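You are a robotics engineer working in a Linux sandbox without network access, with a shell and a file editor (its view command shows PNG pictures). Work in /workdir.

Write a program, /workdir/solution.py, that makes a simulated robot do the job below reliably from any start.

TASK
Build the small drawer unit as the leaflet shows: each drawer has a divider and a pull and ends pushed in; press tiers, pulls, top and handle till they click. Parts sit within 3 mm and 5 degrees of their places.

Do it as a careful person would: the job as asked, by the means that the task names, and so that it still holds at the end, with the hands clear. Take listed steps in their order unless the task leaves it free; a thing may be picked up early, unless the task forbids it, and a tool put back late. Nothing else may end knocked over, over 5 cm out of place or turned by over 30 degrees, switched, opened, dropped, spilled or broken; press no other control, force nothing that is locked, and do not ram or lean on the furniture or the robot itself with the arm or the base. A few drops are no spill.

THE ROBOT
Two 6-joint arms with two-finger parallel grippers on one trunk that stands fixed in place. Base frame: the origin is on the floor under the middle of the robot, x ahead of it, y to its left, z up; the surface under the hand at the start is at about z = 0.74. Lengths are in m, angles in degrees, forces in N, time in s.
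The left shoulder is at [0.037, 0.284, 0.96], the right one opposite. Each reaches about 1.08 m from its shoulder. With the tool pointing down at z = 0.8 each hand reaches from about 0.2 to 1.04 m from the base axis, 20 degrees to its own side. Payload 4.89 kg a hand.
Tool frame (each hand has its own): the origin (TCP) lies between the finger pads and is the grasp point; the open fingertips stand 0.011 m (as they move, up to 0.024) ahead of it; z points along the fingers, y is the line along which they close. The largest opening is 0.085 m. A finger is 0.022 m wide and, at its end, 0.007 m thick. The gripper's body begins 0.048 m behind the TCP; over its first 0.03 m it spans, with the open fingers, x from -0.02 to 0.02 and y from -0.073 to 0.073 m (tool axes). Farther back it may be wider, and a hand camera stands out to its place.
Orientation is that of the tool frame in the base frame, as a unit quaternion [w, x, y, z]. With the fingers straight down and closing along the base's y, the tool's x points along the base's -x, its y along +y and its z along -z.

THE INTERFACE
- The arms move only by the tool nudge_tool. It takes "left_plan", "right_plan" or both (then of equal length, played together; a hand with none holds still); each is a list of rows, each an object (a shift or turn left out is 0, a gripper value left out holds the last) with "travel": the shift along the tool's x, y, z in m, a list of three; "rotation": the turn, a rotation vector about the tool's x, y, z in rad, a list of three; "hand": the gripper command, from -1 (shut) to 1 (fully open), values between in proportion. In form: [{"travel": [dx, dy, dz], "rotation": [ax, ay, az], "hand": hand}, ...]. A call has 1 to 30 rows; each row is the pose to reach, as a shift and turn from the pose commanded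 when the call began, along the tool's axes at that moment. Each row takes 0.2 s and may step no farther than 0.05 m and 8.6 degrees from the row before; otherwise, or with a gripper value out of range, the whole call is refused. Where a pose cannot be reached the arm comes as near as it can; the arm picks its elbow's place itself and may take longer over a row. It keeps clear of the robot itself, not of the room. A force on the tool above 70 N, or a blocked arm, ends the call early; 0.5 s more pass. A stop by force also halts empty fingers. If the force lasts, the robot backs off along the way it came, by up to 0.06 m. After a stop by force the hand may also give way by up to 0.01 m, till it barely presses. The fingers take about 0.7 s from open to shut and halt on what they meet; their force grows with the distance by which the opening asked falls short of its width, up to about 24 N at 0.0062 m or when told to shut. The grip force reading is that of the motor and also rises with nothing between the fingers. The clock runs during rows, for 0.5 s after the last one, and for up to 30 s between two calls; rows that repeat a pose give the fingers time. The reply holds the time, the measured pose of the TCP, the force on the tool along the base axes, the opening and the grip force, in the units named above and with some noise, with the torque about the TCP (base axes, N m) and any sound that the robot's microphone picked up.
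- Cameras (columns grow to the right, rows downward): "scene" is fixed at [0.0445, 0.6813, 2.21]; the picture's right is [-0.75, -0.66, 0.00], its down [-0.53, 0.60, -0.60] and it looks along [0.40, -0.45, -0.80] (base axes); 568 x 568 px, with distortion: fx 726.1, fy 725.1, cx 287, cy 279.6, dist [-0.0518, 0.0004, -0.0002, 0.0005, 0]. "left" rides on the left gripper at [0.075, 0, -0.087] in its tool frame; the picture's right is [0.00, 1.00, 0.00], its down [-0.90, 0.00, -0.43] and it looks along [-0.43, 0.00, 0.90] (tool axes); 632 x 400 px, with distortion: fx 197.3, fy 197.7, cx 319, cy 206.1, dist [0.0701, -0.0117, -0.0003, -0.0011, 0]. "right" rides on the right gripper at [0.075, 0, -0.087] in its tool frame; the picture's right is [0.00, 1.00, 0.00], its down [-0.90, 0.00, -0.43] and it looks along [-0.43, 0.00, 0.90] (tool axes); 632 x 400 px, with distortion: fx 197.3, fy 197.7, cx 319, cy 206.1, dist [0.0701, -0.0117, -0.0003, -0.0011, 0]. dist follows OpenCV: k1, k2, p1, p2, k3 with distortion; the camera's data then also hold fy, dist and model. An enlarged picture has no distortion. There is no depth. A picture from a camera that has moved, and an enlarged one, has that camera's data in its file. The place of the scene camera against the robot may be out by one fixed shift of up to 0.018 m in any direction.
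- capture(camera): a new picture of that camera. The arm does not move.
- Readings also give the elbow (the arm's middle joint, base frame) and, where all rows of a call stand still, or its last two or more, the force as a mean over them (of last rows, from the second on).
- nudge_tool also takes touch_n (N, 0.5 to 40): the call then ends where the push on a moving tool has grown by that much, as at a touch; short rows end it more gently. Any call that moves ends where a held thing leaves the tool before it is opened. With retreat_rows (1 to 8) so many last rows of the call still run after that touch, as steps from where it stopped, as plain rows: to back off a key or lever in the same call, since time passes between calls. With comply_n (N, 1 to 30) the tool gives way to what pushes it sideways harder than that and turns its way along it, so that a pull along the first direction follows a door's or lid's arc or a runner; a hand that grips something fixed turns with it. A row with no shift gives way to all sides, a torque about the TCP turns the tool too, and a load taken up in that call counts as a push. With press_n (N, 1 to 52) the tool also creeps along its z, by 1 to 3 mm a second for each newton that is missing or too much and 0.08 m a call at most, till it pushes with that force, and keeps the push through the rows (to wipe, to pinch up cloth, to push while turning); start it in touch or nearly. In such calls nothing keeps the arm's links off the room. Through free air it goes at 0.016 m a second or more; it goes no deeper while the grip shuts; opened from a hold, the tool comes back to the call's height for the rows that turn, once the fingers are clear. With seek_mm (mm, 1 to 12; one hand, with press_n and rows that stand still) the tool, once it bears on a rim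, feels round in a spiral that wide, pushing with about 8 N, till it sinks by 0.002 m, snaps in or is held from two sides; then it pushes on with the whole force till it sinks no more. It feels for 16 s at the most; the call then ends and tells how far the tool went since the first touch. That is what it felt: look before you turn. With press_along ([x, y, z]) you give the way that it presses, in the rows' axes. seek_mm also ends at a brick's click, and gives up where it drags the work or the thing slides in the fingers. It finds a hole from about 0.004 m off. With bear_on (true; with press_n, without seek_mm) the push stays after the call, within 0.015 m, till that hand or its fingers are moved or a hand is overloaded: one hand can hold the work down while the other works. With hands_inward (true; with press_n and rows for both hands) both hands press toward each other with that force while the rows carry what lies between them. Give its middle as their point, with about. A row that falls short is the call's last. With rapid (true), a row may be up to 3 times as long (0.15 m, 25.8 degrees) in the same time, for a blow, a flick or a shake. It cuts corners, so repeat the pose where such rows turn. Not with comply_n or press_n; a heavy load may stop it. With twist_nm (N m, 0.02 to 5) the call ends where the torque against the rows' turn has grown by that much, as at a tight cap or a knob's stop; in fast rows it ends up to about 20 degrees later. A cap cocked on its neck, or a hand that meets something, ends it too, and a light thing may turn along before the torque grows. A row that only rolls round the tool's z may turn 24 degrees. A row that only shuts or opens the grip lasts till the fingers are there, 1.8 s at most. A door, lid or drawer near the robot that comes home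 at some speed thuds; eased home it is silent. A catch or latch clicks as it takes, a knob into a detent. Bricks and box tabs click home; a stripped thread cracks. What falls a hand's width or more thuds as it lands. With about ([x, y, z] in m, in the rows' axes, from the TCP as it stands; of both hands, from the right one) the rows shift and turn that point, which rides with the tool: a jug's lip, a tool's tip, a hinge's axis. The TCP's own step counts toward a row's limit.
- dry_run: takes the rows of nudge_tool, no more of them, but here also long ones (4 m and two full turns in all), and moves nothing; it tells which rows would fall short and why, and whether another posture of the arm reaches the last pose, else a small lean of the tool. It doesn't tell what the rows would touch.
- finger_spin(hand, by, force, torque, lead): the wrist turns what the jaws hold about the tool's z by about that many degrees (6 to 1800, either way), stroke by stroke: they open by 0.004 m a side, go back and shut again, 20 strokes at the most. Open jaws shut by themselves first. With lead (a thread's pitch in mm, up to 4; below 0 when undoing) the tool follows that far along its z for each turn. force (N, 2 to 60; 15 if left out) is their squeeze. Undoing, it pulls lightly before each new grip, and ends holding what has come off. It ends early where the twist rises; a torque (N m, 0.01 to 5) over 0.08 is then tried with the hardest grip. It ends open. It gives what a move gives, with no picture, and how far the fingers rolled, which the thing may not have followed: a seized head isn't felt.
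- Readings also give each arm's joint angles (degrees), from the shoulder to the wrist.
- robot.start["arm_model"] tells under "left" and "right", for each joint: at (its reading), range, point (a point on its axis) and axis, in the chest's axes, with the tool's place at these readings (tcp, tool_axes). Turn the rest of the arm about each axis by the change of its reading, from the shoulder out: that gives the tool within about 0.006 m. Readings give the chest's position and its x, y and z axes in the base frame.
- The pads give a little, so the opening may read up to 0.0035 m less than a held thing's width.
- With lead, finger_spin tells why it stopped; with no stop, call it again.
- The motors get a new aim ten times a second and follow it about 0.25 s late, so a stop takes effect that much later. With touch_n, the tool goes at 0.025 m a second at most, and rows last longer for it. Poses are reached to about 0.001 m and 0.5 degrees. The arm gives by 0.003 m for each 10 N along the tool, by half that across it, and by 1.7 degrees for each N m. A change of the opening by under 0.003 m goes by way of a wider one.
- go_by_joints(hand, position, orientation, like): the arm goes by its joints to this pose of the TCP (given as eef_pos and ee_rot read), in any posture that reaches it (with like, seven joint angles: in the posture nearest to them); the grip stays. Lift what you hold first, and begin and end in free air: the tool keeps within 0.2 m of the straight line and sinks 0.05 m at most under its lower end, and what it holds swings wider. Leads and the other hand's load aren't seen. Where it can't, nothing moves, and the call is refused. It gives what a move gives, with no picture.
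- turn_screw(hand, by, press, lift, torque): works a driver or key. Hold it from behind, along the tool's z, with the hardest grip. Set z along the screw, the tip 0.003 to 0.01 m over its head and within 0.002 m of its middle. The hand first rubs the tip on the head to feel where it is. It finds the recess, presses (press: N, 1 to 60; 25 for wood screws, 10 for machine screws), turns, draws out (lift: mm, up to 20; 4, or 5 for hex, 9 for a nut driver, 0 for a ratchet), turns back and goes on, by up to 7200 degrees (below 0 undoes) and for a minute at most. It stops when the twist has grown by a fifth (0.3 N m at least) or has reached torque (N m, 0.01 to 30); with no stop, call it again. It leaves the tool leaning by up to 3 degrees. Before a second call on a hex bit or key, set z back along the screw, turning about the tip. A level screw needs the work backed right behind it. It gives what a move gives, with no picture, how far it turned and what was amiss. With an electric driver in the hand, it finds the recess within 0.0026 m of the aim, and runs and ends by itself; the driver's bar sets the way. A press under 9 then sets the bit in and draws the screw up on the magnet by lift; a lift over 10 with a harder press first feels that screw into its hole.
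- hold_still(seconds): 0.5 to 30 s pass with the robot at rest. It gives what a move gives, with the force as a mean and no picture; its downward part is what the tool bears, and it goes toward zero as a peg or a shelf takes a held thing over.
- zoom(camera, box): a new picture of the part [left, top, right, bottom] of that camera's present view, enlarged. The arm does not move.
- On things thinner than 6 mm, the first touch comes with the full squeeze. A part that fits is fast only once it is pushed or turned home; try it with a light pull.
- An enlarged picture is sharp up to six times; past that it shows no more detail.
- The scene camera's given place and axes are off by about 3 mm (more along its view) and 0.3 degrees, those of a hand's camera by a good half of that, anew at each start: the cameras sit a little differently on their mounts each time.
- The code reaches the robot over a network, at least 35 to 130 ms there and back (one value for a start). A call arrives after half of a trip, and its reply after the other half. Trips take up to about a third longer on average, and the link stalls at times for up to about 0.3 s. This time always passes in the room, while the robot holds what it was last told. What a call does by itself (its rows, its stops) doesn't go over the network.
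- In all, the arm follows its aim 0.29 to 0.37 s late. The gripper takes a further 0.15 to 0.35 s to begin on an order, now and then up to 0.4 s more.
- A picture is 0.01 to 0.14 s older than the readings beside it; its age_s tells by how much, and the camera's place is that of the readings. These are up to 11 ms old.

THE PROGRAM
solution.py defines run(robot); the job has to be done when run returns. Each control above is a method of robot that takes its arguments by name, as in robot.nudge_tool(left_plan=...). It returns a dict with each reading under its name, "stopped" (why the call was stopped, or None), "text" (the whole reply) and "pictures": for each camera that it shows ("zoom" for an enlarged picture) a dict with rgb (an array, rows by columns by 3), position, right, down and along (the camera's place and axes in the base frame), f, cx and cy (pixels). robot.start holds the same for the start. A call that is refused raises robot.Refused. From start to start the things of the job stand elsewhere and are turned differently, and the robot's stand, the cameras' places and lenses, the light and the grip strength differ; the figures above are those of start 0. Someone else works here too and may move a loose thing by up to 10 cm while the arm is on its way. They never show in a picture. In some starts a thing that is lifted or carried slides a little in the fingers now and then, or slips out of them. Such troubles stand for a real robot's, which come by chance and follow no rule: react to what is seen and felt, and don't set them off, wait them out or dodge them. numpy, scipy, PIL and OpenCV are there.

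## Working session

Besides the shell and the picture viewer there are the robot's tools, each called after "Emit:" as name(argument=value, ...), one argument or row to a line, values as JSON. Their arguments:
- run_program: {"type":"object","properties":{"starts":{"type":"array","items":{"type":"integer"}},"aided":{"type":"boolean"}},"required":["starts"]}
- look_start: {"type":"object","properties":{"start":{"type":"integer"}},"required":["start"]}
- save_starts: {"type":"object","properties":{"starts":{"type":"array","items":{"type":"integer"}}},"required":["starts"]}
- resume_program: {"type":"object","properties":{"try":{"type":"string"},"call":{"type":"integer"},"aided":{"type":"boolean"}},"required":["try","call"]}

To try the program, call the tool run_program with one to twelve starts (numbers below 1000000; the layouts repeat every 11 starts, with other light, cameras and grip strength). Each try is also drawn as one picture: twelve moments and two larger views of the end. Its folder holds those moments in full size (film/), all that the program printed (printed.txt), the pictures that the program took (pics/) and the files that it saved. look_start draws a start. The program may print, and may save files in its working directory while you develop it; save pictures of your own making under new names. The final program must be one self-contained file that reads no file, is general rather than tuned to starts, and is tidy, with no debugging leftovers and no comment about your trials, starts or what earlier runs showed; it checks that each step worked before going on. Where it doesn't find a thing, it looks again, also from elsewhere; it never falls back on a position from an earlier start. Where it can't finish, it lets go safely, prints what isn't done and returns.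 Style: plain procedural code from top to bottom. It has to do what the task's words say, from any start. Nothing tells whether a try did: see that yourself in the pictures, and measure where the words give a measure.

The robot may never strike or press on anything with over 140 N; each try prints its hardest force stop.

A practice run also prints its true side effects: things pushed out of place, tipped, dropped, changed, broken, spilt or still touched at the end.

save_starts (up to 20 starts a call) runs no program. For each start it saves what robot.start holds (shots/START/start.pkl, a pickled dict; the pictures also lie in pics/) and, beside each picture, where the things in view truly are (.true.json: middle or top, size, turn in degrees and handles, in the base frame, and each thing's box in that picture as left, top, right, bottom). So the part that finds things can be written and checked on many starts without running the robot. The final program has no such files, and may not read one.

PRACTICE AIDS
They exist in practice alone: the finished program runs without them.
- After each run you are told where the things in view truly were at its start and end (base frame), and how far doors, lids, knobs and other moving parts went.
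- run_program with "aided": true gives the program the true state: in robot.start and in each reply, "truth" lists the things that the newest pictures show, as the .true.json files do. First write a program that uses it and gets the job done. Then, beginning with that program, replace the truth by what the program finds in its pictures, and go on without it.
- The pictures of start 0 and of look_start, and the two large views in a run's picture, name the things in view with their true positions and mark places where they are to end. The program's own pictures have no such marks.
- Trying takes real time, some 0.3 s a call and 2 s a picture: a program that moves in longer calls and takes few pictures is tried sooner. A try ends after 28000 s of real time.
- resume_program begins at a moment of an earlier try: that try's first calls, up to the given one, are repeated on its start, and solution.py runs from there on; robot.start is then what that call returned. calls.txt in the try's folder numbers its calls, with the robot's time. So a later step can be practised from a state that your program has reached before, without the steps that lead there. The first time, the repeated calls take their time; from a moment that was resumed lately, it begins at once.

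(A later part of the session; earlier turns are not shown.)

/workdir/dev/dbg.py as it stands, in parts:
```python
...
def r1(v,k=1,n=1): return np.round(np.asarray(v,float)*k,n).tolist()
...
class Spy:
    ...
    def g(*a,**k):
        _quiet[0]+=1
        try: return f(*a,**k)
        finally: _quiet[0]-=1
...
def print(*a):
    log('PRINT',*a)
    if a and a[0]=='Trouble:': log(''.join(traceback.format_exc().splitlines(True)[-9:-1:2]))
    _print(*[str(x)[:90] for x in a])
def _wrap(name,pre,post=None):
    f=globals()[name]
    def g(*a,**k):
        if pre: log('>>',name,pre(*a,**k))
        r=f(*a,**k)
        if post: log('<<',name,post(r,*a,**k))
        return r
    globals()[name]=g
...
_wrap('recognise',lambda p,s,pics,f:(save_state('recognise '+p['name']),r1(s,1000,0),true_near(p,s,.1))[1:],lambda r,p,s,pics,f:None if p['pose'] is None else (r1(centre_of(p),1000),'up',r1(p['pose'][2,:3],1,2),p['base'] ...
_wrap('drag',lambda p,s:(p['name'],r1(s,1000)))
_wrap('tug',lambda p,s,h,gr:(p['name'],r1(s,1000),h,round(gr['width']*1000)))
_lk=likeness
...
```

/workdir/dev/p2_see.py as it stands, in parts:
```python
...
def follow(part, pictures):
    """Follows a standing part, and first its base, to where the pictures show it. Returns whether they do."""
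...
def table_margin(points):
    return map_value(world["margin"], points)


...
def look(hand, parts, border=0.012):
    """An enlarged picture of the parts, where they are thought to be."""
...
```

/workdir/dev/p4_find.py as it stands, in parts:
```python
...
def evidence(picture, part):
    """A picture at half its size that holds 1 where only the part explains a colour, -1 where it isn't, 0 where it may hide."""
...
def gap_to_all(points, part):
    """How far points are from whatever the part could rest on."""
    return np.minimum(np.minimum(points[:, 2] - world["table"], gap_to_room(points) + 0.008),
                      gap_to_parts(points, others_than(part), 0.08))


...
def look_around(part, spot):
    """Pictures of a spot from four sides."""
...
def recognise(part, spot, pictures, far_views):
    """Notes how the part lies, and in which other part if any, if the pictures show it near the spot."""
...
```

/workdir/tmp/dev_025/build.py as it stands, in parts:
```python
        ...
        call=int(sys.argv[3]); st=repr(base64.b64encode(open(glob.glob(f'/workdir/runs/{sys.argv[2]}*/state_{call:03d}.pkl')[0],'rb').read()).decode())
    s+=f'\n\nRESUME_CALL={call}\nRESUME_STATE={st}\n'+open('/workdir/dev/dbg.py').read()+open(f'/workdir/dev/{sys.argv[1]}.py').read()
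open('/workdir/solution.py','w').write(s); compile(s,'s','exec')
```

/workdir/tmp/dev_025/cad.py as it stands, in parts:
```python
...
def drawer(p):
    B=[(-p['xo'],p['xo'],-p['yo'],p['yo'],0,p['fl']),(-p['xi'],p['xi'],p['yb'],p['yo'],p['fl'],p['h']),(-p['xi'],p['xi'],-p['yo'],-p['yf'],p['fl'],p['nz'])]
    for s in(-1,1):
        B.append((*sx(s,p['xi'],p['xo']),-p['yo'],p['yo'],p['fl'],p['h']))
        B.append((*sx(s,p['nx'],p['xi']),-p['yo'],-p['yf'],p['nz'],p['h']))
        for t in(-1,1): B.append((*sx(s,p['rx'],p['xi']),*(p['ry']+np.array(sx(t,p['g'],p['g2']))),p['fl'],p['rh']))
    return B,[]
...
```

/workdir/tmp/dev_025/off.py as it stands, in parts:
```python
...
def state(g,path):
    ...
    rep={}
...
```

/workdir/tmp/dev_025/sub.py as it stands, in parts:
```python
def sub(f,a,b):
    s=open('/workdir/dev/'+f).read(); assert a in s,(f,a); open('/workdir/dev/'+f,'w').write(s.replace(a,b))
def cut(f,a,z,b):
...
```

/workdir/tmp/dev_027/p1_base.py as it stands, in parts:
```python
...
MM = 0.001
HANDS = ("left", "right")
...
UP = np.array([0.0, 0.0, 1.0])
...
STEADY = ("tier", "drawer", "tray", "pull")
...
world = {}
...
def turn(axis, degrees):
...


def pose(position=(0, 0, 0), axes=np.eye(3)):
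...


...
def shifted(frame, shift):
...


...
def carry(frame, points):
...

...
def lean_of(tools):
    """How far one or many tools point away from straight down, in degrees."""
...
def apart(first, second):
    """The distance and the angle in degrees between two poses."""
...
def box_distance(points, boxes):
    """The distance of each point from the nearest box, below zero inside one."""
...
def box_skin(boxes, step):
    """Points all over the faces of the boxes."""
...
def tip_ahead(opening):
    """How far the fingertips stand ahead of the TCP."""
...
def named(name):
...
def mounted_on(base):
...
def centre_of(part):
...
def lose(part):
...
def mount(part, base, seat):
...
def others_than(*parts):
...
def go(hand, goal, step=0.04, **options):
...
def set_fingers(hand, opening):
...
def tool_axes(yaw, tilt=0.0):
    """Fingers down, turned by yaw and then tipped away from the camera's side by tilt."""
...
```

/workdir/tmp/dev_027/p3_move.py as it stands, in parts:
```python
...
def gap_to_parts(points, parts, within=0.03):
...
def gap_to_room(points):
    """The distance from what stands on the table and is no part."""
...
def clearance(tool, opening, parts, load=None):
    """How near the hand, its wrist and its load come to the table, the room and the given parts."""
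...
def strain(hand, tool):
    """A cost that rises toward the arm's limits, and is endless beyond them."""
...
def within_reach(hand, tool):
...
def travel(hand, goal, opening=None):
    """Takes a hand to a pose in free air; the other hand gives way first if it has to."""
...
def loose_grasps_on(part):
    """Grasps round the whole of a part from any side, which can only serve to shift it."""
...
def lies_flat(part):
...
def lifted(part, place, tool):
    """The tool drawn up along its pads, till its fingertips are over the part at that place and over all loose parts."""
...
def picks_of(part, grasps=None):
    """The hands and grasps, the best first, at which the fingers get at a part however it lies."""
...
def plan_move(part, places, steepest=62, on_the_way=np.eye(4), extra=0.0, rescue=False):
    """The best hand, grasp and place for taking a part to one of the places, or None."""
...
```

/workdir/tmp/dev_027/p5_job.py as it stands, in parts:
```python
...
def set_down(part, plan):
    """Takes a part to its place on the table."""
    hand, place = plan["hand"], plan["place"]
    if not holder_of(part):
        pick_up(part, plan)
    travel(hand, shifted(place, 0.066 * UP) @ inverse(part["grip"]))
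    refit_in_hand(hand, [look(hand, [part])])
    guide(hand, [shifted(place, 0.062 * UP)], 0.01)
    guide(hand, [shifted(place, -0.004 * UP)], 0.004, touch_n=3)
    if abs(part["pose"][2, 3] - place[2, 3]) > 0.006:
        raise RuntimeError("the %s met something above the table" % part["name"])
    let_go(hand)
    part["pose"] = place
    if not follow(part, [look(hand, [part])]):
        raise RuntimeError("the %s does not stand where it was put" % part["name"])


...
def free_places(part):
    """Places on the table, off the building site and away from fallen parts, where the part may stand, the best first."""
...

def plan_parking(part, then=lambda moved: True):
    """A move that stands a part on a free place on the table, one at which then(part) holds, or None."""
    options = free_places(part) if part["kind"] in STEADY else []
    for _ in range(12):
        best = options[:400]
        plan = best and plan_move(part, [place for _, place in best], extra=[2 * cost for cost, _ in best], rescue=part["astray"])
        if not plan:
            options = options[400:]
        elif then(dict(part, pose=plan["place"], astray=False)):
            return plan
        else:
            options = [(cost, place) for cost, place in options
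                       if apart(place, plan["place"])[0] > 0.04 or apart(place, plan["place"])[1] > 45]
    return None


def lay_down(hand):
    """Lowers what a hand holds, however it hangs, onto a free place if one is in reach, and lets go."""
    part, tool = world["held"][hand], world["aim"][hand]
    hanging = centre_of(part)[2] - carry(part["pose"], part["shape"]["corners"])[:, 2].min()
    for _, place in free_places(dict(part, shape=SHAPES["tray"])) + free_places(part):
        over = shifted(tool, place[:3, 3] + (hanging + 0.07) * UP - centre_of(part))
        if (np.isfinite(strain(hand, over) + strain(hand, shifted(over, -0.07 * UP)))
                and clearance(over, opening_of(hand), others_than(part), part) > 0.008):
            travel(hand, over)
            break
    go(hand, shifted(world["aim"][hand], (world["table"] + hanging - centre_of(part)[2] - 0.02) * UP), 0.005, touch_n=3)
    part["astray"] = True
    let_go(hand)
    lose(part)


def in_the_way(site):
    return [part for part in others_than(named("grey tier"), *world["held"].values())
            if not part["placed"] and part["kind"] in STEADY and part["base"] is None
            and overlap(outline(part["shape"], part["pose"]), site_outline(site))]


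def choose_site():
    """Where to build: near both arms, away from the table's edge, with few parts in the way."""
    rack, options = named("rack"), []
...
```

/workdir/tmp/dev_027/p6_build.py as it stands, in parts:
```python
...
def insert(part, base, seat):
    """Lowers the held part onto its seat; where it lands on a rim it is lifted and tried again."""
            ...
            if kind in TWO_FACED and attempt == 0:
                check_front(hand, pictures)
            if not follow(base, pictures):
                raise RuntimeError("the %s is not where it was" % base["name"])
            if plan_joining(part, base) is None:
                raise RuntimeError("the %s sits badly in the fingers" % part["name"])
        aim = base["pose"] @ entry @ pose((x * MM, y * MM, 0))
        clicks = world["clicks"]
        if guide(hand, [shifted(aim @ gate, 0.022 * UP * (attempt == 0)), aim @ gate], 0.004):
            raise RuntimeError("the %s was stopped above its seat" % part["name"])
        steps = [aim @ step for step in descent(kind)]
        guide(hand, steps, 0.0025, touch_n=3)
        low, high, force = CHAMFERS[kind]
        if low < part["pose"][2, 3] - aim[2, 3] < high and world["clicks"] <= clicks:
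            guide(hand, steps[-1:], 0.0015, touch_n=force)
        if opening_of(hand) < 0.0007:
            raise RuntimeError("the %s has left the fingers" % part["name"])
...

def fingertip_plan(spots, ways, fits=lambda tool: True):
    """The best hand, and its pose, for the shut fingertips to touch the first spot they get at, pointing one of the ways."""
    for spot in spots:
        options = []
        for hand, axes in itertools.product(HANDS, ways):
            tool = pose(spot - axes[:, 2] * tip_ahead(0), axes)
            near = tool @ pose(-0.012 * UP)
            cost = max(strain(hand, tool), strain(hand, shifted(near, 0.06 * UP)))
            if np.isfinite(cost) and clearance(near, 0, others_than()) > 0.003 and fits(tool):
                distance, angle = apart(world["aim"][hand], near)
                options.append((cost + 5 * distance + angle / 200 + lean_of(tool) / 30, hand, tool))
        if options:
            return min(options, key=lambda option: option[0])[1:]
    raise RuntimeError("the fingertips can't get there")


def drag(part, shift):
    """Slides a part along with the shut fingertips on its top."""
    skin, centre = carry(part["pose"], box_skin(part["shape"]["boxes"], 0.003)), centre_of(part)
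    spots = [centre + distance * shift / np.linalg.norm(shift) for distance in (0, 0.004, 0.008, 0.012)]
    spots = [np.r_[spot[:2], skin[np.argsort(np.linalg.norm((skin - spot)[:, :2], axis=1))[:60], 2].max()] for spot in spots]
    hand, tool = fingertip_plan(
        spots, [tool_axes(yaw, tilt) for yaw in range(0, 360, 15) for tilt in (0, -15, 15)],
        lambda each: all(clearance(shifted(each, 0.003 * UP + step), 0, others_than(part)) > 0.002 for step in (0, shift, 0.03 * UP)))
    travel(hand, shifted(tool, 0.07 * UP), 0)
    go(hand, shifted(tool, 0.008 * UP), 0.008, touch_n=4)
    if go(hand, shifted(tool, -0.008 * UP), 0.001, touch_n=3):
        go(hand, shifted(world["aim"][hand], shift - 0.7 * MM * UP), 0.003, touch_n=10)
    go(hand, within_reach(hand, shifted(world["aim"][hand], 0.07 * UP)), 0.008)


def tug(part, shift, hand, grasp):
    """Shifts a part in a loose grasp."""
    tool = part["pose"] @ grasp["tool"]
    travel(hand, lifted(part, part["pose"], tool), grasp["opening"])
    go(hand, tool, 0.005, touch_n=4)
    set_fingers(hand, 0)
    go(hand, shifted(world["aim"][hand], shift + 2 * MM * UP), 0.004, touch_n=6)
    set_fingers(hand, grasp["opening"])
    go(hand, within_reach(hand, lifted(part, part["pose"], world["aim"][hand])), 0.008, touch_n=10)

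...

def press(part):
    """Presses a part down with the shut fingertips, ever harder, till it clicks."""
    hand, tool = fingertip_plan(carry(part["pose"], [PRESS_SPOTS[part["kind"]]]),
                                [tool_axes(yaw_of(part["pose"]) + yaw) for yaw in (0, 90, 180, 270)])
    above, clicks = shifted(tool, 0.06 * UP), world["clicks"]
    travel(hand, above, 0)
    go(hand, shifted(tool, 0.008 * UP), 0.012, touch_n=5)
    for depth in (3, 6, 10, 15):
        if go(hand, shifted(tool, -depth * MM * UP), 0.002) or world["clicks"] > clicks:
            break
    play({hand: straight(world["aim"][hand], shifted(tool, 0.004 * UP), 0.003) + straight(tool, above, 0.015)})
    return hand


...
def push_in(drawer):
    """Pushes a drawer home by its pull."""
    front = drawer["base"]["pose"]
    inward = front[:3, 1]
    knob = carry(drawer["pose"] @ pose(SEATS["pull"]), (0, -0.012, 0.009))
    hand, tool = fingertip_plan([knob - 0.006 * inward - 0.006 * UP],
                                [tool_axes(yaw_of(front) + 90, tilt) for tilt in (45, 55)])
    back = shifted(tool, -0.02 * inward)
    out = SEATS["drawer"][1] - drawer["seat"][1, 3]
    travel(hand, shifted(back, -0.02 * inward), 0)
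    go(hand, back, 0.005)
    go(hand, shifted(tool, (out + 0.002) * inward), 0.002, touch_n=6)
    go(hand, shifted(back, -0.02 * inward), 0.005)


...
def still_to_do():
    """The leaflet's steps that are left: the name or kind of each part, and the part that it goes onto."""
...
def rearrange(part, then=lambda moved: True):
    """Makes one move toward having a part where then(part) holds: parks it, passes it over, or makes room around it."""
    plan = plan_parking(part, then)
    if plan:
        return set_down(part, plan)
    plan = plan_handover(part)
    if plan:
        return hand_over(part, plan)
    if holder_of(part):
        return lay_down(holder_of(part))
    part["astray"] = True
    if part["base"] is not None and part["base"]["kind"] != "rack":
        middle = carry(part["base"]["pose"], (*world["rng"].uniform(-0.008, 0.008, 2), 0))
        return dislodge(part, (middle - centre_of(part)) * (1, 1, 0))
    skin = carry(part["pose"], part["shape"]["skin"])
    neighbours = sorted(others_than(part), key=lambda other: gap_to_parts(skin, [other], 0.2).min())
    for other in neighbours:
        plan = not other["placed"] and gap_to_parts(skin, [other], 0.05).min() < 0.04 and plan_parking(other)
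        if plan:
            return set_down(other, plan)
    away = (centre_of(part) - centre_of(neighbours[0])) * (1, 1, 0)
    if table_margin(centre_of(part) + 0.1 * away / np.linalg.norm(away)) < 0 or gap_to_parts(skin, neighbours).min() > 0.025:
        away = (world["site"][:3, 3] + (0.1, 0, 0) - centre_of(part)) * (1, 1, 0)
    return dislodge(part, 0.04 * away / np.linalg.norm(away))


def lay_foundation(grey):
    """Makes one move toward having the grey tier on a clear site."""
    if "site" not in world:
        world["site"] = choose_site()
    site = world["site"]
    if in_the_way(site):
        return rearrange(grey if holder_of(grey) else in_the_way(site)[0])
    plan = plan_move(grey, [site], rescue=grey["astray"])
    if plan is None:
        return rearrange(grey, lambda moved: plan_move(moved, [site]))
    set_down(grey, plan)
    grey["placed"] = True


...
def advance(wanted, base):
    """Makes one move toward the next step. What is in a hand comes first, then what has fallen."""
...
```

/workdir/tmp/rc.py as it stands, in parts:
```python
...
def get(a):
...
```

View /workdir/tmp/a.png

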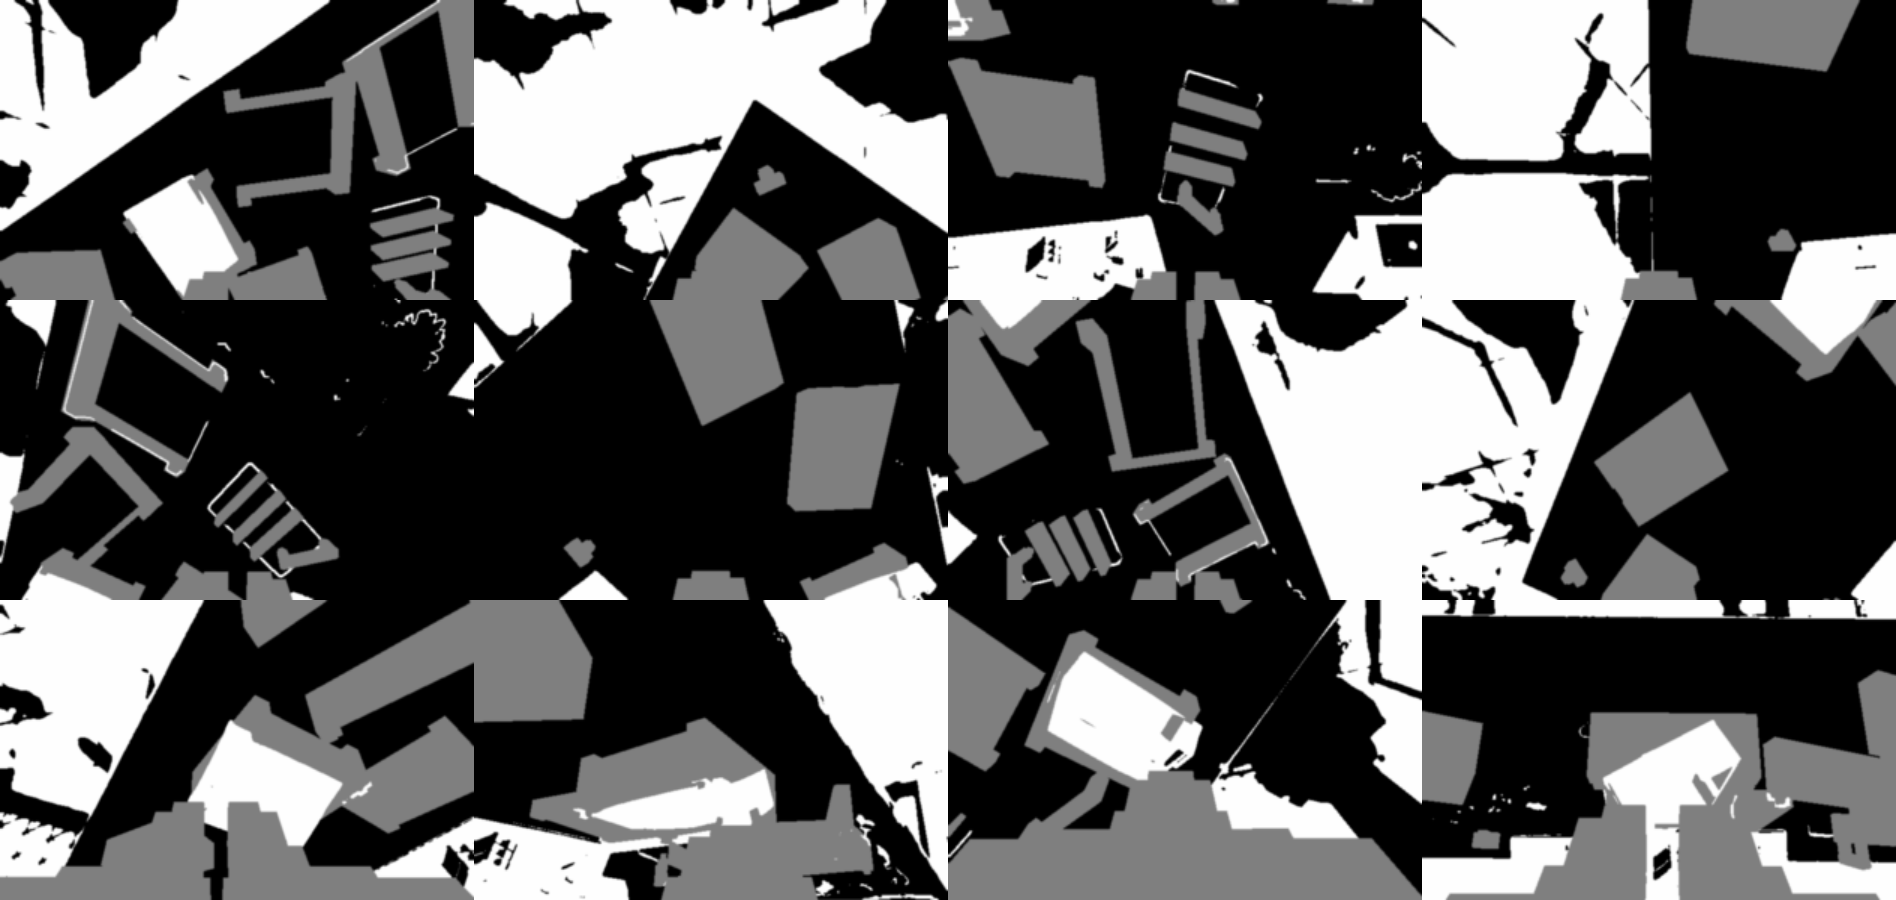

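```bash
cd /workdir; cat > tmp/ed.py <<'E'
import sys; sys.path.insert(0,'/workdir/dev')
from sub import *
cut('p5_job.py','def plan_parking(','def lay_down(','''def as_it_lies(part):
    """The part's pose, turned as it is now, on a level at zero."""
    place = pose(axes=part["pose"][:3, :3]) @ pose(-part["shape"]["middle"])
    return shifted(place, -carry(place, part["shape"]["skin"])[:, 2].min() * UP)


def plan_parking(part, then=lambda moved: True, lie=np.eye(4)):
    """A move that sets a part on a free place on the table, one at which then(part) holds, or None."""
    options = [(cost, place @ lie) for cost, place in free_places(part)] if part["kind"] in STEADY or lie[2, 2] < 1 else []
    for _ in range(12):
        best = options[:400]
        plan = best and plan_move(part, [place for _, place in best], extra=[2 * cost for cost, _ in best], rescue=part["astray"])
        if not plan:
            options = options[400:]
        elif then(dict(part, pose=plan["place"], astray=False)):
            return plan
        else:
            options = [(cost, place) for cost, place in options
                       if apart(place, plan["place"])[0] > 0.04 or apart(place, plan["place"])[1] > 45]
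    return None


''')
sub('p5_job.py','''    part["pose"] = place
    if not follow(part, [look(hand, [part])]):''','''    part.update(pose=place, astray=place[2, 2] < 0.99)
    if not follow(part, [look(hand, [part])]):''')
cut('p6_build.py','def fingertip_plan(','def press(','''def fingertip_plan(spots, ways, fits=lambda tool: True):
    """The best hand, and its pose, for the shut fingertips to touch the first spot they get at, pointing one of the ways."""
    for spot in spots:
        options = []
        for hand, axes in itertools.product(HANDS, ways):
            tool = pose(spot - axes[:, 2] * tip_ahead(0), axes)
            near = tool @ pose(-0.012 * UP)
            cost = max(strain(hand, tool), strain(hand, shifted(near, 0.06 * UP)))
            if np.isfinite(cost) and clearance(near, 0, others_than()) > 0.003 and fits(tool):
                distance, angle = apart(world["aim"][hand], near)
                options.append((cost + 5 * distance + angle / 200 + lean_of(tool) / 30, hand, tool))
        if options:
            return min(options, key=lambda option: option[0])[1:]
    return None, None


def ways_out(part):
    """Level shifts of a part, first those that run into nothing, keep it supported, and leave most room around it."""
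    others, centre = others_than(part), centre_of(part)
    skin = carry(part["pose"], part["shape"]["skin"]) + 0.002 * UP
    foot = np.r_[centre[:2], skin[:, 2].min()]
    walls = np.vstack([carry(other["pose"], other["shape"]["skin"]) for other in others])
    options = []
    for length, yaw in itertools.product((0.008, 0.016, 0.028, 0.045), range(0, 360, 30)):
        shift = length * turn(UP, yaw)[:, 0]
        spot, distances = (foot + shift)[None], np.linalg.norm((walls - foot - shift)[:, :2], axis=1)
        room = sum(distances[walls[:, 2] > foot[2] + height].min(initial=enough) for height, enough in ((0.002, 0.045), (0.05, 0.08)))
        room += min(0.05, gap_to_room(spot)[0]) + 2 * min(0.06, table_margin(spot)[0])
        reach = min(np.linalg.norm(spot[0, :2] - world["arms"][hand]["base"][:2]) for hand in HANDS)
        depth = max(-gap_to_parts(skin + share * shift, others, 0.0).min() for share in np.linspace(0.2, 1, 9))
        options.append((20 * depth + 3 * gap_to_all(spot, part)[0] + max(0, reach - 0.8) - room + 0.012 * world["rng"].random(), shift))
    return [shift for _, shift in sorted(options, key=lambda option: option[0])]


def drag(part, shift):
    """Slides a part along with the shut fingertips on its top. Returns whether they get at it."""
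    skin, centre = carry(part["pose"], box_skin(part["shape"]["boxes"], 0.003)), centre_of(part)
    spots = [centre + distance * shift / np.linalg.norm(shift) for distance in (0, 0.004, 0.008, 0.012)]
    spots = [np.r_[spot[:2], skin[np.argsort(np.linalg.norm((skin - spot)[:, :2], axis=1))[:60], 2].max()] for spot in spots]
    hand, tool = fingertip_plan(
        spots, [tool_axes(yaw, tilt) for yaw in range(0, 360, 15) for tilt in (0, -15, 15)],
        lambda each: all(clearance(shifted(each, 0.003 * UP + step), 0, others_than(part)) > 0.002 for step in (0, shift, 0.03 * UP)))
    if hand is None:
        return False
    travel(hand, shifted(tool, 0.07 * UP), 0)
    go(hand, shifted(tool, 0.008 * UP), 0.008, touch_n=4)
    if go(hand, shifted(tool, -0.008 * UP), 0.001, touch_n=3):
        go(hand, shifted(world["aim"][hand], shift - 0.7 * MM * UP), 0.003, touch_n=10)
    go(hand, within_reach(hand, shifted(world["aim"][hand], 0.07 * UP)), 0.008)
    return True


def tug(part, shift):
    """Shifts a part in a loose grasp. Returns whether there is one."""
    for hand, grasp in itertools.islice(picks_of(part, [] if lies_flat(part) else loose_grasps_on(part)), 20):
        tool = part["pose"] @ grasp["tool"]
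        if all(clearance(shifted(tool, share * shift), grasp["opening"], others_than(part)) > 0.0016 for share in (0.5, 1)):
            travel(hand, lifted(part, part["pose"], tool), grasp["opening"])
            go(hand, tool, 0.005, touch_n=4)
            set_fingers(hand, 0)
            go(hand, shifted(world["aim"][hand], shift + 2 * MM * UP), 0.004, touch_n=6)
            set_fingers(hand, grasp["opening"])
            go(hand, within_reach(hand, lifted(part, part["pose"], world["aim"][hand])), 0.008, touch_n=10)
            return True
    return False


def dislodge(part):
    """Shifts a part that no proper grasp gets at, and looks how it lies then."""
    for shift in ways_out(part)[:10]:
        if tug(part, shift) or drag(part, shift):
            break
    else:
        raise RuntimeError("the fingers don't get at the %s" % part["name"])
    spot = centre_of(part) + shift
    lose(part)
    recognise(part, spot, look_around(part, spot), [])
    if part["pose"] is None:
        raise RuntimeError("the %s is not seen after shifting it" % part["name"])


''')
sub('p6_build.py','''    above, clicks = shifted(tool, 0.06 * UP), world["clicks"]
''','''    if hand is None:
        raise RuntimeError("the fingertips don't get at the %s" % part["name"])
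    above, clicks = shifted(tool, 0.06 * UP), world["clicks"]
''')
sub('p6_build.py','''    back = shifted(tool, -0.02 * inward)
''','''    if hand is None:
        raise RuntimeError("the fingertips don't get at the %s" % drawer["name"])
    back = shifted(tool, -0.02 * inward)
''')
cut('p6_build.py','''    part["astray"] = True
    if part["base"] is not None and part["base"]["kind"] != "rack":''','def lay_foundation','''    part["astray"] = True
    plan = part["pose"][2, 2] < 0.9 and plan_parking(part, plan_handover, as_it_lies(part))
    if plan:
        return set_down(part, plan)
    skin = carry(part["pose"], part["shape"]["skin"])
    for other in sorted(others_than(part), key=lambda other: gap_to_parts(skin, [other], 0.2).min()):
        plan = not (other["placed"] or mounted_on(other)) and gap_to_parts(skin, [other], 0.05).min() < 0.04 and plan_parking(other)
        if plan:
            return set_down(other, plan)
    return dislodge(part)


''')
sub('p6_build.py','''    """Makes one move toward having a part where then(part) holds: parks it, passes it over, or makes room around it."""''',
'''    """Makes one move toward having a part where then(part) holds.

    The part is stood on a free place, passed to the other hand, or laid where
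    that is possible; failing these, room is made around it.
    """''')
sub('p6_build.py','aim @ gate], 0.004):','aim @ gate], 0.004, touch_n=6):')
s=open('/workdir/dev/dbg.py').read()
s=s.replace("_wrap('drag',lambda p,s:(p['name'],r1(s,1000)))","_wrap('drag',lambda p,s:(p['name'],r1(s,1000)),lambda r,p,s:r)").replace("_wrap('tug',lambda p,s,h,gr:(p['name'],r1(s,1000),h,round(gr['width']*1000)))","_wrap('tug',lambda p,s:(p['name'],r1(s,1000)),lambda r,p,s:r)")
open('/workdir/dev/dbg.py','w').write(s)
E
python tmp/ed.py
cat > tmp/t8.py <<'E'
# what does the program plan at a recorded 'advance' state (run:call) or after a recorded find (run:call:f)?
import sys; sys.path.insert(0,'tmp')
from rc import *
class Stop(Exception): pass
def stop(name,f):
    def h(*a,**k): raise Stop(name+' '+str(f(*a)))
    g[name]=h
def gi(p,gr): return '%s lean %.0f w %.1f'%(p['name'],lean_of(p['pose']@gr['tool']),1000*gr['width'])
stop('set_down',lambda p,pl:(gi(p,pl['grasp']),np.round(1000*pl['place'][:3,3]),np.round(pl['place'][2,:3],2)))
stop('join',lambda p,b,pl:gi(p,pl['grasp']))
stop('hand_over',lambda p,pl:(gi(p,pl['grasp']),np.round(1000*pl['second']['tool'][:3,3])))
last=[None]
def spy(n):
    f=g[n]
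    def h(p,s): last[0]=(n,np.round(s*1000)); return f(p,s)
    g[n]=h
spy('tug'); spy('drag')
stop('travel',lambda h,T,*a:(last[0],h,np.round(1000*T[:3,3])))
def plan(st):
    t=time.time()
    try: advance(*st)
    except (Stop,RuntimeError) as e: return '%s %.0fs'%(e,time.time()-t)
if __name__=='__main__':
  for a in sys.argv[1:]:
    d,c,*f=a.split(':')
    if f:
        part,far,close,spot,true,was=get(d+':'+c); recognise(part,spot,close,[evidence(p,part) for p in far])
    else: state(g,'runs/%s/state_%03d.pkl'%(d,int(c)))
    print(a,plan(still_to_do()[0]),flush=True)
E
(python tmp/t8.py 027_start4:104:f 027_start3:339 027_start3:352 027_start0:160 > tmp/o1 2>&1 & python tmp/t8.py 027_start2:305 027_start2:322 027_start2:82 027_start2:396 > tmp/o2 2>&1; wait); cat tmp/o1 tmp/o2
```

```text
027_start4:104:f join drawer 1 lean 6 w 2.4 2s
027_start3:339 set_down ('top tray lean 0 w 3.0', array([ 750., -150.,  739.]), array([0., 0., 1.])) 44s
027_start3:352 travel (('drag', array([-45.,   0.,   0.])), 'left', array([893., 214., 853.])) 34s
027_start0:160 set_down ('pull 1 lean 30 w 13.5', array([ 763., -159.,  753.]), array([ 0., -1.,  0.])) 21s
027_start2:305 set_down ('pull 1 lean 5 w 17.8', array([ 774., -291.,  750.]), array([0.82, 0.58, 0.  ])) 46s
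027_start2:322 set_down ('pull 1 lean 6 w 17.8', array([ 846., -197.,  750.]), array([0.81, 0.58, 0.  ])) 18s
027_start2:82 set_down ('pull 3 lean 0 w 31.8', array([ 795., -164.,  757.]), array([ 0.  , -0.01, -1.  ])) 12s
027_start2:396 set_down ('drawer 2 lean 0 w 2.4', array([ 840., -300.,  739.]), array([0., 0., 1.])) 27s
```

```bash
cd /workdir; cat > tmp/t9.py <<'E'
# synthetic falls into the placed drawer / tray / on the rack
import sys; sys.path.insert(0,'tmp')
from t8 import *
kind=sys.argv[1]; rng=np.random.default_rng(int(sys.argv[2])); 
f,box={'divider':('runs/024_start8/state_145.pkl','drawer 1'),'pull':('runs/024_start7/state_063.pkl',None),'handle':('runs/024_start7/state_683.pkl','top tray'),'rack':('runs/024_start8/state_145.pkl','rack')}[kind]
rack=kind=='rack'; kind='divider' if rack else kind
for k in range(int(sys.argv[3])):
    state(g,f); world['held']=dict.fromkeys(HANDS); world['setbacks']=0
    base=named(box) if box else next(p for p in world['parts'] if p['kind']=='drawer' and p['placed'])
    part=next(p for p in world['parts'] if p['kind']==kind and not p['placed']); S=part['shape']
    if rack:
        ds=[p for p in world['parts'] if p['kind']==kind]; keep=rng.integers(3); 
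        for i,p in enumerate(ds):
            p.update(astray=False,placed=False); mount(p,base,pose((0,.035*i,.006)))
            if i<keep: p.update(base=None,pose=None)
        part=ds[keep]
    while True:
        lie=[(UP,0),((1,0,0),90),((1,0,0),180),((1,0,0),270),((0,1,0),90),(np.array((.58,-.81,0))/np.hypot(.58,.81),90)][rng.integers(6) if kind=='pull' else 1]; yaw=rng.uniform(0,180)
        xy=rng.uniform(-1,1,2)*(.04,.055)*(rng.random()<.7)
        if rack: yaw=rng.normal(0,8); xy=np.r_[rng.normal(0,.006),.035*keep+rng.uniform(-.02,.02)]
        R=turn(UP,yaw)@turn(*lie)
        L=pose(np.r_[xy,0]-R@S['middle'],R); L[2,3]+=(.0161 if rack else .0025 if kind!='handle' else .0031)-carry(L,S['skin'])[:,2].min(); sk=carry(L,box_skin(S['boxes'],.003))
        if rack and gap_to_parts(carry(base['pose'],sk),others_than(part)).min()>0: break
        if not rack and box_distance(sk,base['shape']['boxes']).min()>0 and (abs(sk[:,:2])<base['shape']['high'][:2]).all(): break
    part['astray']=True; mount(part,base,L); t=time.time()
    if rack: part['base']=None; base=named('drawer 1')
    for p in world['parts']:
        if p['kind']==kind and p is not part and not p['placed'] and not rack: p['pose']=None
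    print(np.round(xy*1000),'yaw %3.0f'%yaw,np.round(L[2,:3],1),keep if rack else '',plan((kind,base)),flush=True)
E
(timeout 550 python tmp/t9.py pull 1 12 > tmp/o1 2>&1 & (timeout 280 python tmp/t9.py divider 1 8; timeout 280 python tmp/t9.py rack 1 10) > tmp/o2 2>&1; wait); cat tmp/o1 tmp/o2
```

```text
[ 26. -10.] yaw  76 [ 0. -1. -0.]  set_down ('pull 1 lean 45 w 13.5', array([ 840., -120.,  739.]), array([0., 0., 1.])) 7s
[ 0. -0.] yaw 136 [0. 0. 1.]  join pull 1 lean 0 w 24.0 0s
[ -4. -40.] yaw  55 [0. 0. 1.]  travel (('tug', array([28.,  0.,  0.])), 'left', array([700.,  15., 831.])) 34s
[ 20. -24.] yaw  47 [0.8 0.6 0. ]  set_down ('pull 1 lean 9 w 17.8', array([ 834., -212.,  750.]), array([0.81, 0.58, 0.  ])) 48s
[0. 0.] yaw 112 [0. 1. 0.]  set_down ('pull 1 lean 30 w 31.8', array([660., 330., 739.]), array([0., 0., 1.])) 10s
[ 0. -0.] yaw 153 [0. 0. 1.]  join pull 1 lean 0 w 24.0 0s
[ 0. -0.] yaw  92 [ 0. -1. -0.]  set_down ('pull 1 lean 30 w 13.3', array([660., 540., 739.]), array([0., 0., 1.])) 34s
[ 0. -0.] yaw 123 [ 0. -1. -0.]  set_down ('pull 1 lean 30 w 13.3', array([ 705., -405.,  739.]), array([0., 0., 1.])) 9s
[0. 0.] yaw  15 [ 0.  0. -1.]  hand_over ('pull 1 lean 0 w 24.0', array([ 0., 24., 26.])) 5s
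[-17. -31.] yaw 150 [0. 1. 0.]  travel (('tug', array([  8., -14.,   0.])), 'left', array([708.,  26., 831.])) 21s
[26. 42.] yaw 165 [0.8 0.6 0. ]  set_down ('drawer 2 lean 0 w 2.4', array([ 855., -150.,  739.]), array([0., 0., 1.])) 20s
[-23.  36.] yaw 138 [0. 1. 0.]  set_down ('top tray lean 20 w 3.0', array([ 870., -165.,  739.]), array([0., 0., 1.])) 18s
[ 0. -0.] yaw  92 [0. 1. 0.]  hand_over ('divider 1 lean 0 w 30.0', array([ 6.,  0., 40.])) 3s
[-0. -0.] yaw 135 [0. 1. 0.]  hand_over ('divider 1 lean 0 w 30.0', array([-28.,   0.,  40.])) 4s
[0. 0.] yaw 112 [0. 1. 0.]  hand_over ('divider 1 lean 0 w 30.0', array([28.,  0., 40.])) 2s
[-0.  0.] yaw  49 [0. 1. 0.]  hand_over ('divider 1 lean 0 w 30.0', array([-28.,   0.,  40.])) 3s
[0. 0.] yaw 121 [0. 1. 0.]  hand_over ('divider 1 lean 0 w 30.0', array([-28.,   0.,  40.])) 3s
[ 0. -0.] yaw  91 [0. 1. 0.]  hand_over ('divider 1 lean 0 w 30.0', array([ 6.,  0., 40.])) 2s
[ 0. -0.] yaw  53 [0. 1. 0.]  hand_over ('divider 1 lean 0 w 30.0', array([28.,  0., 40.])) 4s
[-0. -0.] yaw  94 [0. 1. 0.]  hand_over ('divider 1 lean 0 w 30.0', array([18.,  0., 40.])) 3s
[-3. 31.] yaw   4 [0. 1. 0.] 1 join divider 3 lean 20 w 2.9 0s
[-1. 27.] yaw  -6 [0. 1. 0.] 1 join divider 3 lean 20 w 2.9 0s
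[-2. -1.] yaw   0 [0. 1. 0.] 0 join divider 2 lean 0 w 2.9 0s
[ 4. 17.] yaw  16 [0. 1. 0.] 1 join divider 3 lean 20 w 2.9 0s
[-0. 84.] yaw  -5 [0. 1. 0.] 2 set_down ('top tray lean 30 w 3.0', array([ 885., -165.,  739.]), array([0., 0., 1.])) 20s
[ 5. 46.] yaw   5 [0. 1. 0.] 1 join divider 3 lean 20 w 2.9 0s
[-0. 69.] yaw   7 [0. 1. 0.] 2 hand_over ('divider 3 lean 15 w 30.0', array([ 0.,  0., 38.])) 1s
[  1. -11.] yaw  -9 [0. 1. 0.] 0 join divider 2 lean 0 w 2.9 0s
[-5. 74.] yaw  -2 [0. 1. 0.] 2 set_down ('top tray lean 30 w 3.0', array([ 885., -165.,  739.]), array([0., 0., 1.])) 17s
[-3. 25.] yaw  -1 [0. 1. 0.] 1 join divider 3 lean 20 w 2.9 0s
```

```bash
cd /workdir; python -c "import black" 2>&1; python -c "import yapf" 2>&1;python -c "import autopep8" 2>&1; awk 'length>120{print FILENAME":"FNR": "$0}' dev/p?_*.py | sed 's/dev\///' | wc -l; awk 'length>120{print FILENAME":"FNR": "$0}' dev/p[123]_*.py | sed 's/dev\///'
```

```text
Traceback (most recent call last):
  File "<string>", line 1, in <module>
    import black
ModuleNotFoundError: No module named 'black'
Traceback (most recent call last):
  File "<string>", line 1, in <module>
    import yapf
ModuleNotFoundError: No module named 'yapf'
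Traceback (most recent call last):
  File "<string>", line 1, in <module>
    import autopep8
ModuleNotFoundError: No module named 'autopep8'
60
p1_base.py:171:             "boxes": solid * MM, "skin": box_skin(solid * MM, 0.011), "probes": shuffled(box_skin(solid * MM, 0.004))[:70],
p1_base.py:172:             "low": low, "high": high, "middle": (low + high) / 2, "corners": box_skin(np.c_[low, high].reshape(1, 6), 1.0)}
p1_base.py:187:     flanges = [(-15.9, 15.9, *span) for span in ((3.6, 4.8, 0, 18), (4.8, 6.1, 3, 18), (9.5, 10.8, 3, 18), (10.8, 12, 0, 18))]
p1_base.py:214:     return {"tier": tier, "drawer": drawer, "pull": pull, "divider": divider, "tray": tray, "handle": handle, "rack": rack}
p1_base.py:235:     body = [(-20, 20, -64 - half / 4, 64 + half / 4, -100, -66), (-22, 22, -32, 32, -66, -48), (-40, 40, -42, 42, -150, -70),
p1_base.py:328:     elbow = arm["base"] + (span * forward + np.cross(span, normal) * np.sqrt(arm["upper"] ** 2 - forward ** 2)) / stretch
p2_see.py:52:         world["tint"][hand] = np.median(values[np.hypot(values[:, 0] - reds[red], values[:, 1] - blues[blue]) < 0.04], 0)
p2_see.py:203:                 slopes.append(np.c_[np.array([100 * ((pixels(picture, carry(nudge, points)) - spots) * across).sum(1) for nudge in nudges]).T,
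p2_see.py:246:     group = with_riders(part, part["base"]["pose"] @ pose(part["seat"][:3, 3] * (0, 1, 1)) if running else part["pose"], True)
p2_see.py:275:     return field[(np.clip(cells[..., 0], 0, field.shape[0] - 1), np.clip(cells[..., 1], 0, field.shape[1] - 1), *levels)]
p2_see.py:298:         masks.append(cv2.erode(cv2.morphologyEx(cv2.medianBlur(mask, 5), cv2.MORPH_OPEN, np.ones((9, 9))), np.ones((3, 3))))
p2_see.py:334:         kernel, cv2.getRotationMatrix2D(pivot, float(yaw), 1), kernel.shape), borderType=cv2.BORDER_CONSTANT) for yaw in yaws])
p3_move.py:7:     layers = [(boxes[boxes[:, 5] > tip - 0.01], 0.006, 0.0), (boxes[abs(boxes[:, 5] - tip + 0.04) < 0.01], 0.008, 0.0025),
p3_move.py:89:         options.append((np.abs(np.diff([posture(hand, tool)[1] for tool in [start] + path])).max() > 180, abs(yaw), path))
p3_move.py:108:         legs = [straight(start, tops[0]), [within_reach(hand, tool) for tool in swing(hand, *tops)], straight(tops[1], goal)]
p3_move.py:148:     for distance, tilt, yaw in itertools.product((0.31, 0.36, 0.42), (25, 0, -15, 45) if earlier else (25, 0), range(0, 360, 30)):
p3_move.py:150:         if (np.isinf(strain(hand, tool)) or SIDE[hand] * tool[1, 3] < -0.18 or gap_between_arms(hand, tool, world["aim"][other]) < 0.05
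p3_move.py:157:         options.append((0.3 * shift + 0.001 * angle + 0.2 * strain(hand, tool) - 0.004 * tilt * (not earlier) + 2 * distance
p3_move.py:171:     """Where fingertips may close on an upright part: their middle in mm, the axis they close along, the width, a cost."""
p3_move.py:195:         "divider": [((x, 0, 15), 2, 30) for x in (-30, -20, -10, 10, 20, 30)] + [((x, 0, 15), 1, 2.9) for x in (-28, 0, 28)],
p3_move.py:203:     """Of the trials, each the fingertips' middle, the tool's axes, a width and a cost, those at which the open fingers fit."""
p3_move.py:217:     return make_grasps(kind, [(point + 9 * abs(np.sin(np.radians(tilt))) * UP, tool_axes(yaw + 90 * (axis == 0), tilt), width, cost)
p3_move.py:218:                               for point, axis, width, cost in pinch_sites(kind) for yaw in (0, 180) for tilt in range(-60, 61, 5)])
p3_move.py:223:     """Grasps on a fallen part. One that lies flat is aimed at higher up, since the fingertips then feel their way down."""
p3_move.py:250:     """The tool drawn up along its pads, till its fingertips are over the part at that place and over all loose parts."""
p3_move.py:260:     return all(clearance(between(tool, top, share), grasp["opening"], parts + [dict(part, pose=place)] * (share > 0)) > 0.0016
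p3_move.py:272:     costs = np.array([np.array([grasp["cost"] for grasp in grasps]) + lean_of(picks) / 20 + 2 * np.maximum(0, -SIDE[hand] * picks[:, 1, 3])
p3_move.py:281:         if np.isfinite(costs[h, g]) and (holder_of(part) or fingers_fit(part, part["pose"], grasps[g], others_than(part))):
p3_move.py:326:     middles = world["rng"].uniform((0.68, -0.2, world["table"] + 0.12), (0.9, 0.2, world["table"] + 0.34), (len(places), 3))
p3_move.py:335:         if np.isfinite(costs[index]) and all(clearance(places[index] @ grasp["tool"], grasp["opening"], others_than(part), held) > 0.02
```

```bash
cd /workdir; awk 'length>120{print FILENAME":"FNR": "$0}' dev/p[456]_*.py | sed 's/dev\///'
```

```text
p4_find.py:29:         paths = {hand: swing(hand, world["aim"][hand], pose((x, y, world["table"] + height), tool_axes(yaw * SIDE[hand], tilt)))
p4_find.py:81:     """A picture at half its size that holds 1 where only the part explains a colour, -1 where it isn't, 0 where it may hide."""
p4_find.py:93:             blocks.append((carry(frame, box.reshape(3, 2).T)[:, 2].max(), frame, box + 0.002 * np.tile((-1, 1), 3), label))
p4_find.py:126:     """Points at which all views show the part's colour, the likeliest first; it most likely fell where it was carried."""
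p4_find.py:137:         level[level > 0] *= (gap_to_all(points, part) < size / 3) * np.where(gap_to_room(points) > size / 12 - 0.009, 1, 0.1)
p4_find.py:160:         (dx, dy), (even, odd) = (np.moveaxis(each, -1, 0) for each in (pixels(view, ahead) - spots, sample(view["edges"], spots)))
p4_find.py:167:     """Unlike poses near the spot, some level and some in any turn, at which the part is most like what the views show."""
p4_find.py:194:         result = fit([dict(part, pose=place)], pictures, pose(carry(place, part["shape"]["middle"])), [shift] * 3 + [swing] * 3, rough)
p4_find.py:235:         if other["kind"] in ("tier", "drawer", "tray") and inside.all() and other["pose"][2, 3] < centre_of(part)[2] - 0.002:
p5_job.py:4:     """Finds how the held part really sits in the fingers: it may slide and turn along the pads, but hardly across them."""
p5_job.py:64:     path = straight(world["aim"][hand], top) + straight(top, tool, 0.005) + straight(tool, shifted(tool, -0.007 * UP), 0.001) * flat
p5_job.py:142:     return cv2.convexHull(carry(site, [(x, y, 0) for x in (-0.07, 0.07) for y in (-0.125, 0.077)])[:, :2].astype(np.float32))
p5_job.py:146:     """Places on the table, off the building site and away from fallen parts, where the part may stand, the best first."""
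p5_job.py:148:     shape, taken = part["shape"], [outline(other["shape"], other["pose"], 0.04 * other["astray"]) for other in others_than(part)]
p5_job.py:178:     options = [(cost, place @ lie) for cost, place in free_places(part)] if part["kind"] in STEADY or lie[2, 2] < 1 else []
p5_job.py:181:         plan = best and plan_move(part, [place for _, place in best], extra=[2 * cost for cost, _ in best], rescue=part["astray"])
p5_job.py:224:                     and (rack["pose"] is None or not overlap(outline(rack["shape"], rack["pose"], 0.02), site_outline(site)))):
p6_build.py:17: SEARCH = [(0, 0), (0, 0), (0, 1), (0, -1), (1, 0), (-1, 0), (0, 1.9), (0, -1.9), (1, 1), (-1, -1), (1, -1), (-1, 1), (1.9, 0), (-1.9, 0)]
p6_build.py:18: LEANING_SEARCH = [(0, 0), (0, -0.9), (0, 0.9), (0, 0), (0, -1.8), (0, 1.8), (-1.2, -0.5), (1.2, 0.5), (-1.2, 0.9), (1.2, -0.9)]
p6_build.py:29:     return [pose((x * MM, 0, z * MM), turn((0, 1, 0), lean)) @ edge for x, z, lean in LEANING.get(kind, [])] or [pose(-0.002 * UP)]
p6_build.py:77:     """The best hand, and its pose, for the shut fingertips to touch the first spot they get at, pointing one of the ways."""
p6_build.py:102:         room = sum(distances[walls[:, 2] > foot[2] + height].min(initial=enough) for height, enough in ((0.002, 0.045), (0.05, 0.08)))
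p6_build.py:106:         options.append((20 * depth + 3 * gap_to_all(spot, part)[0] + max(0, reach - 0.8) - room + 0.012 * world["rng"].random(), shift))
p6_build.py:114:     spots = [np.r_[spot[:2], skin[np.argsort(np.linalg.norm((skin - spot)[:, :2], axis=1))[:60], 2].max()] for spot in spots]
p6_build.py:117:         lambda each: all(clearance(shifted(each, 0.003 * UP + step), 0, others_than(part)) > 0.002 for step in (0, shift, 0.03 * UP)))
p6_build.py:132:         if all(clearance(shifted(tool, share * shift), grasp["opening"], others_than(part)) > 0.0016 for share in (0.5, 1)):
p6_build.py:181:             other = fit([dict(part, pose=place)], pictures, pose(carry(place, part["shape"]["middle"])), (1.2, 1.2, 1.5, 1.5, 1.5, 1))
p6_build.py:280:         plan = not (other["placed"] or mounted_on(other)) and gap_to_parts(skin, [other], 0.05).min() < 0.04 and plan_parking(other)
p6_build.py:312:         part for part in others_than() if part["astray"] and (part["kind"] in STEADY or part["kind"] == wanted and is_entangled(part))]
p6_build.py:317:     parts = urgent[:1] or [part for part in parts if part["base"] is base] or sorted(parts, key=lambda part: not part["astray"])
```

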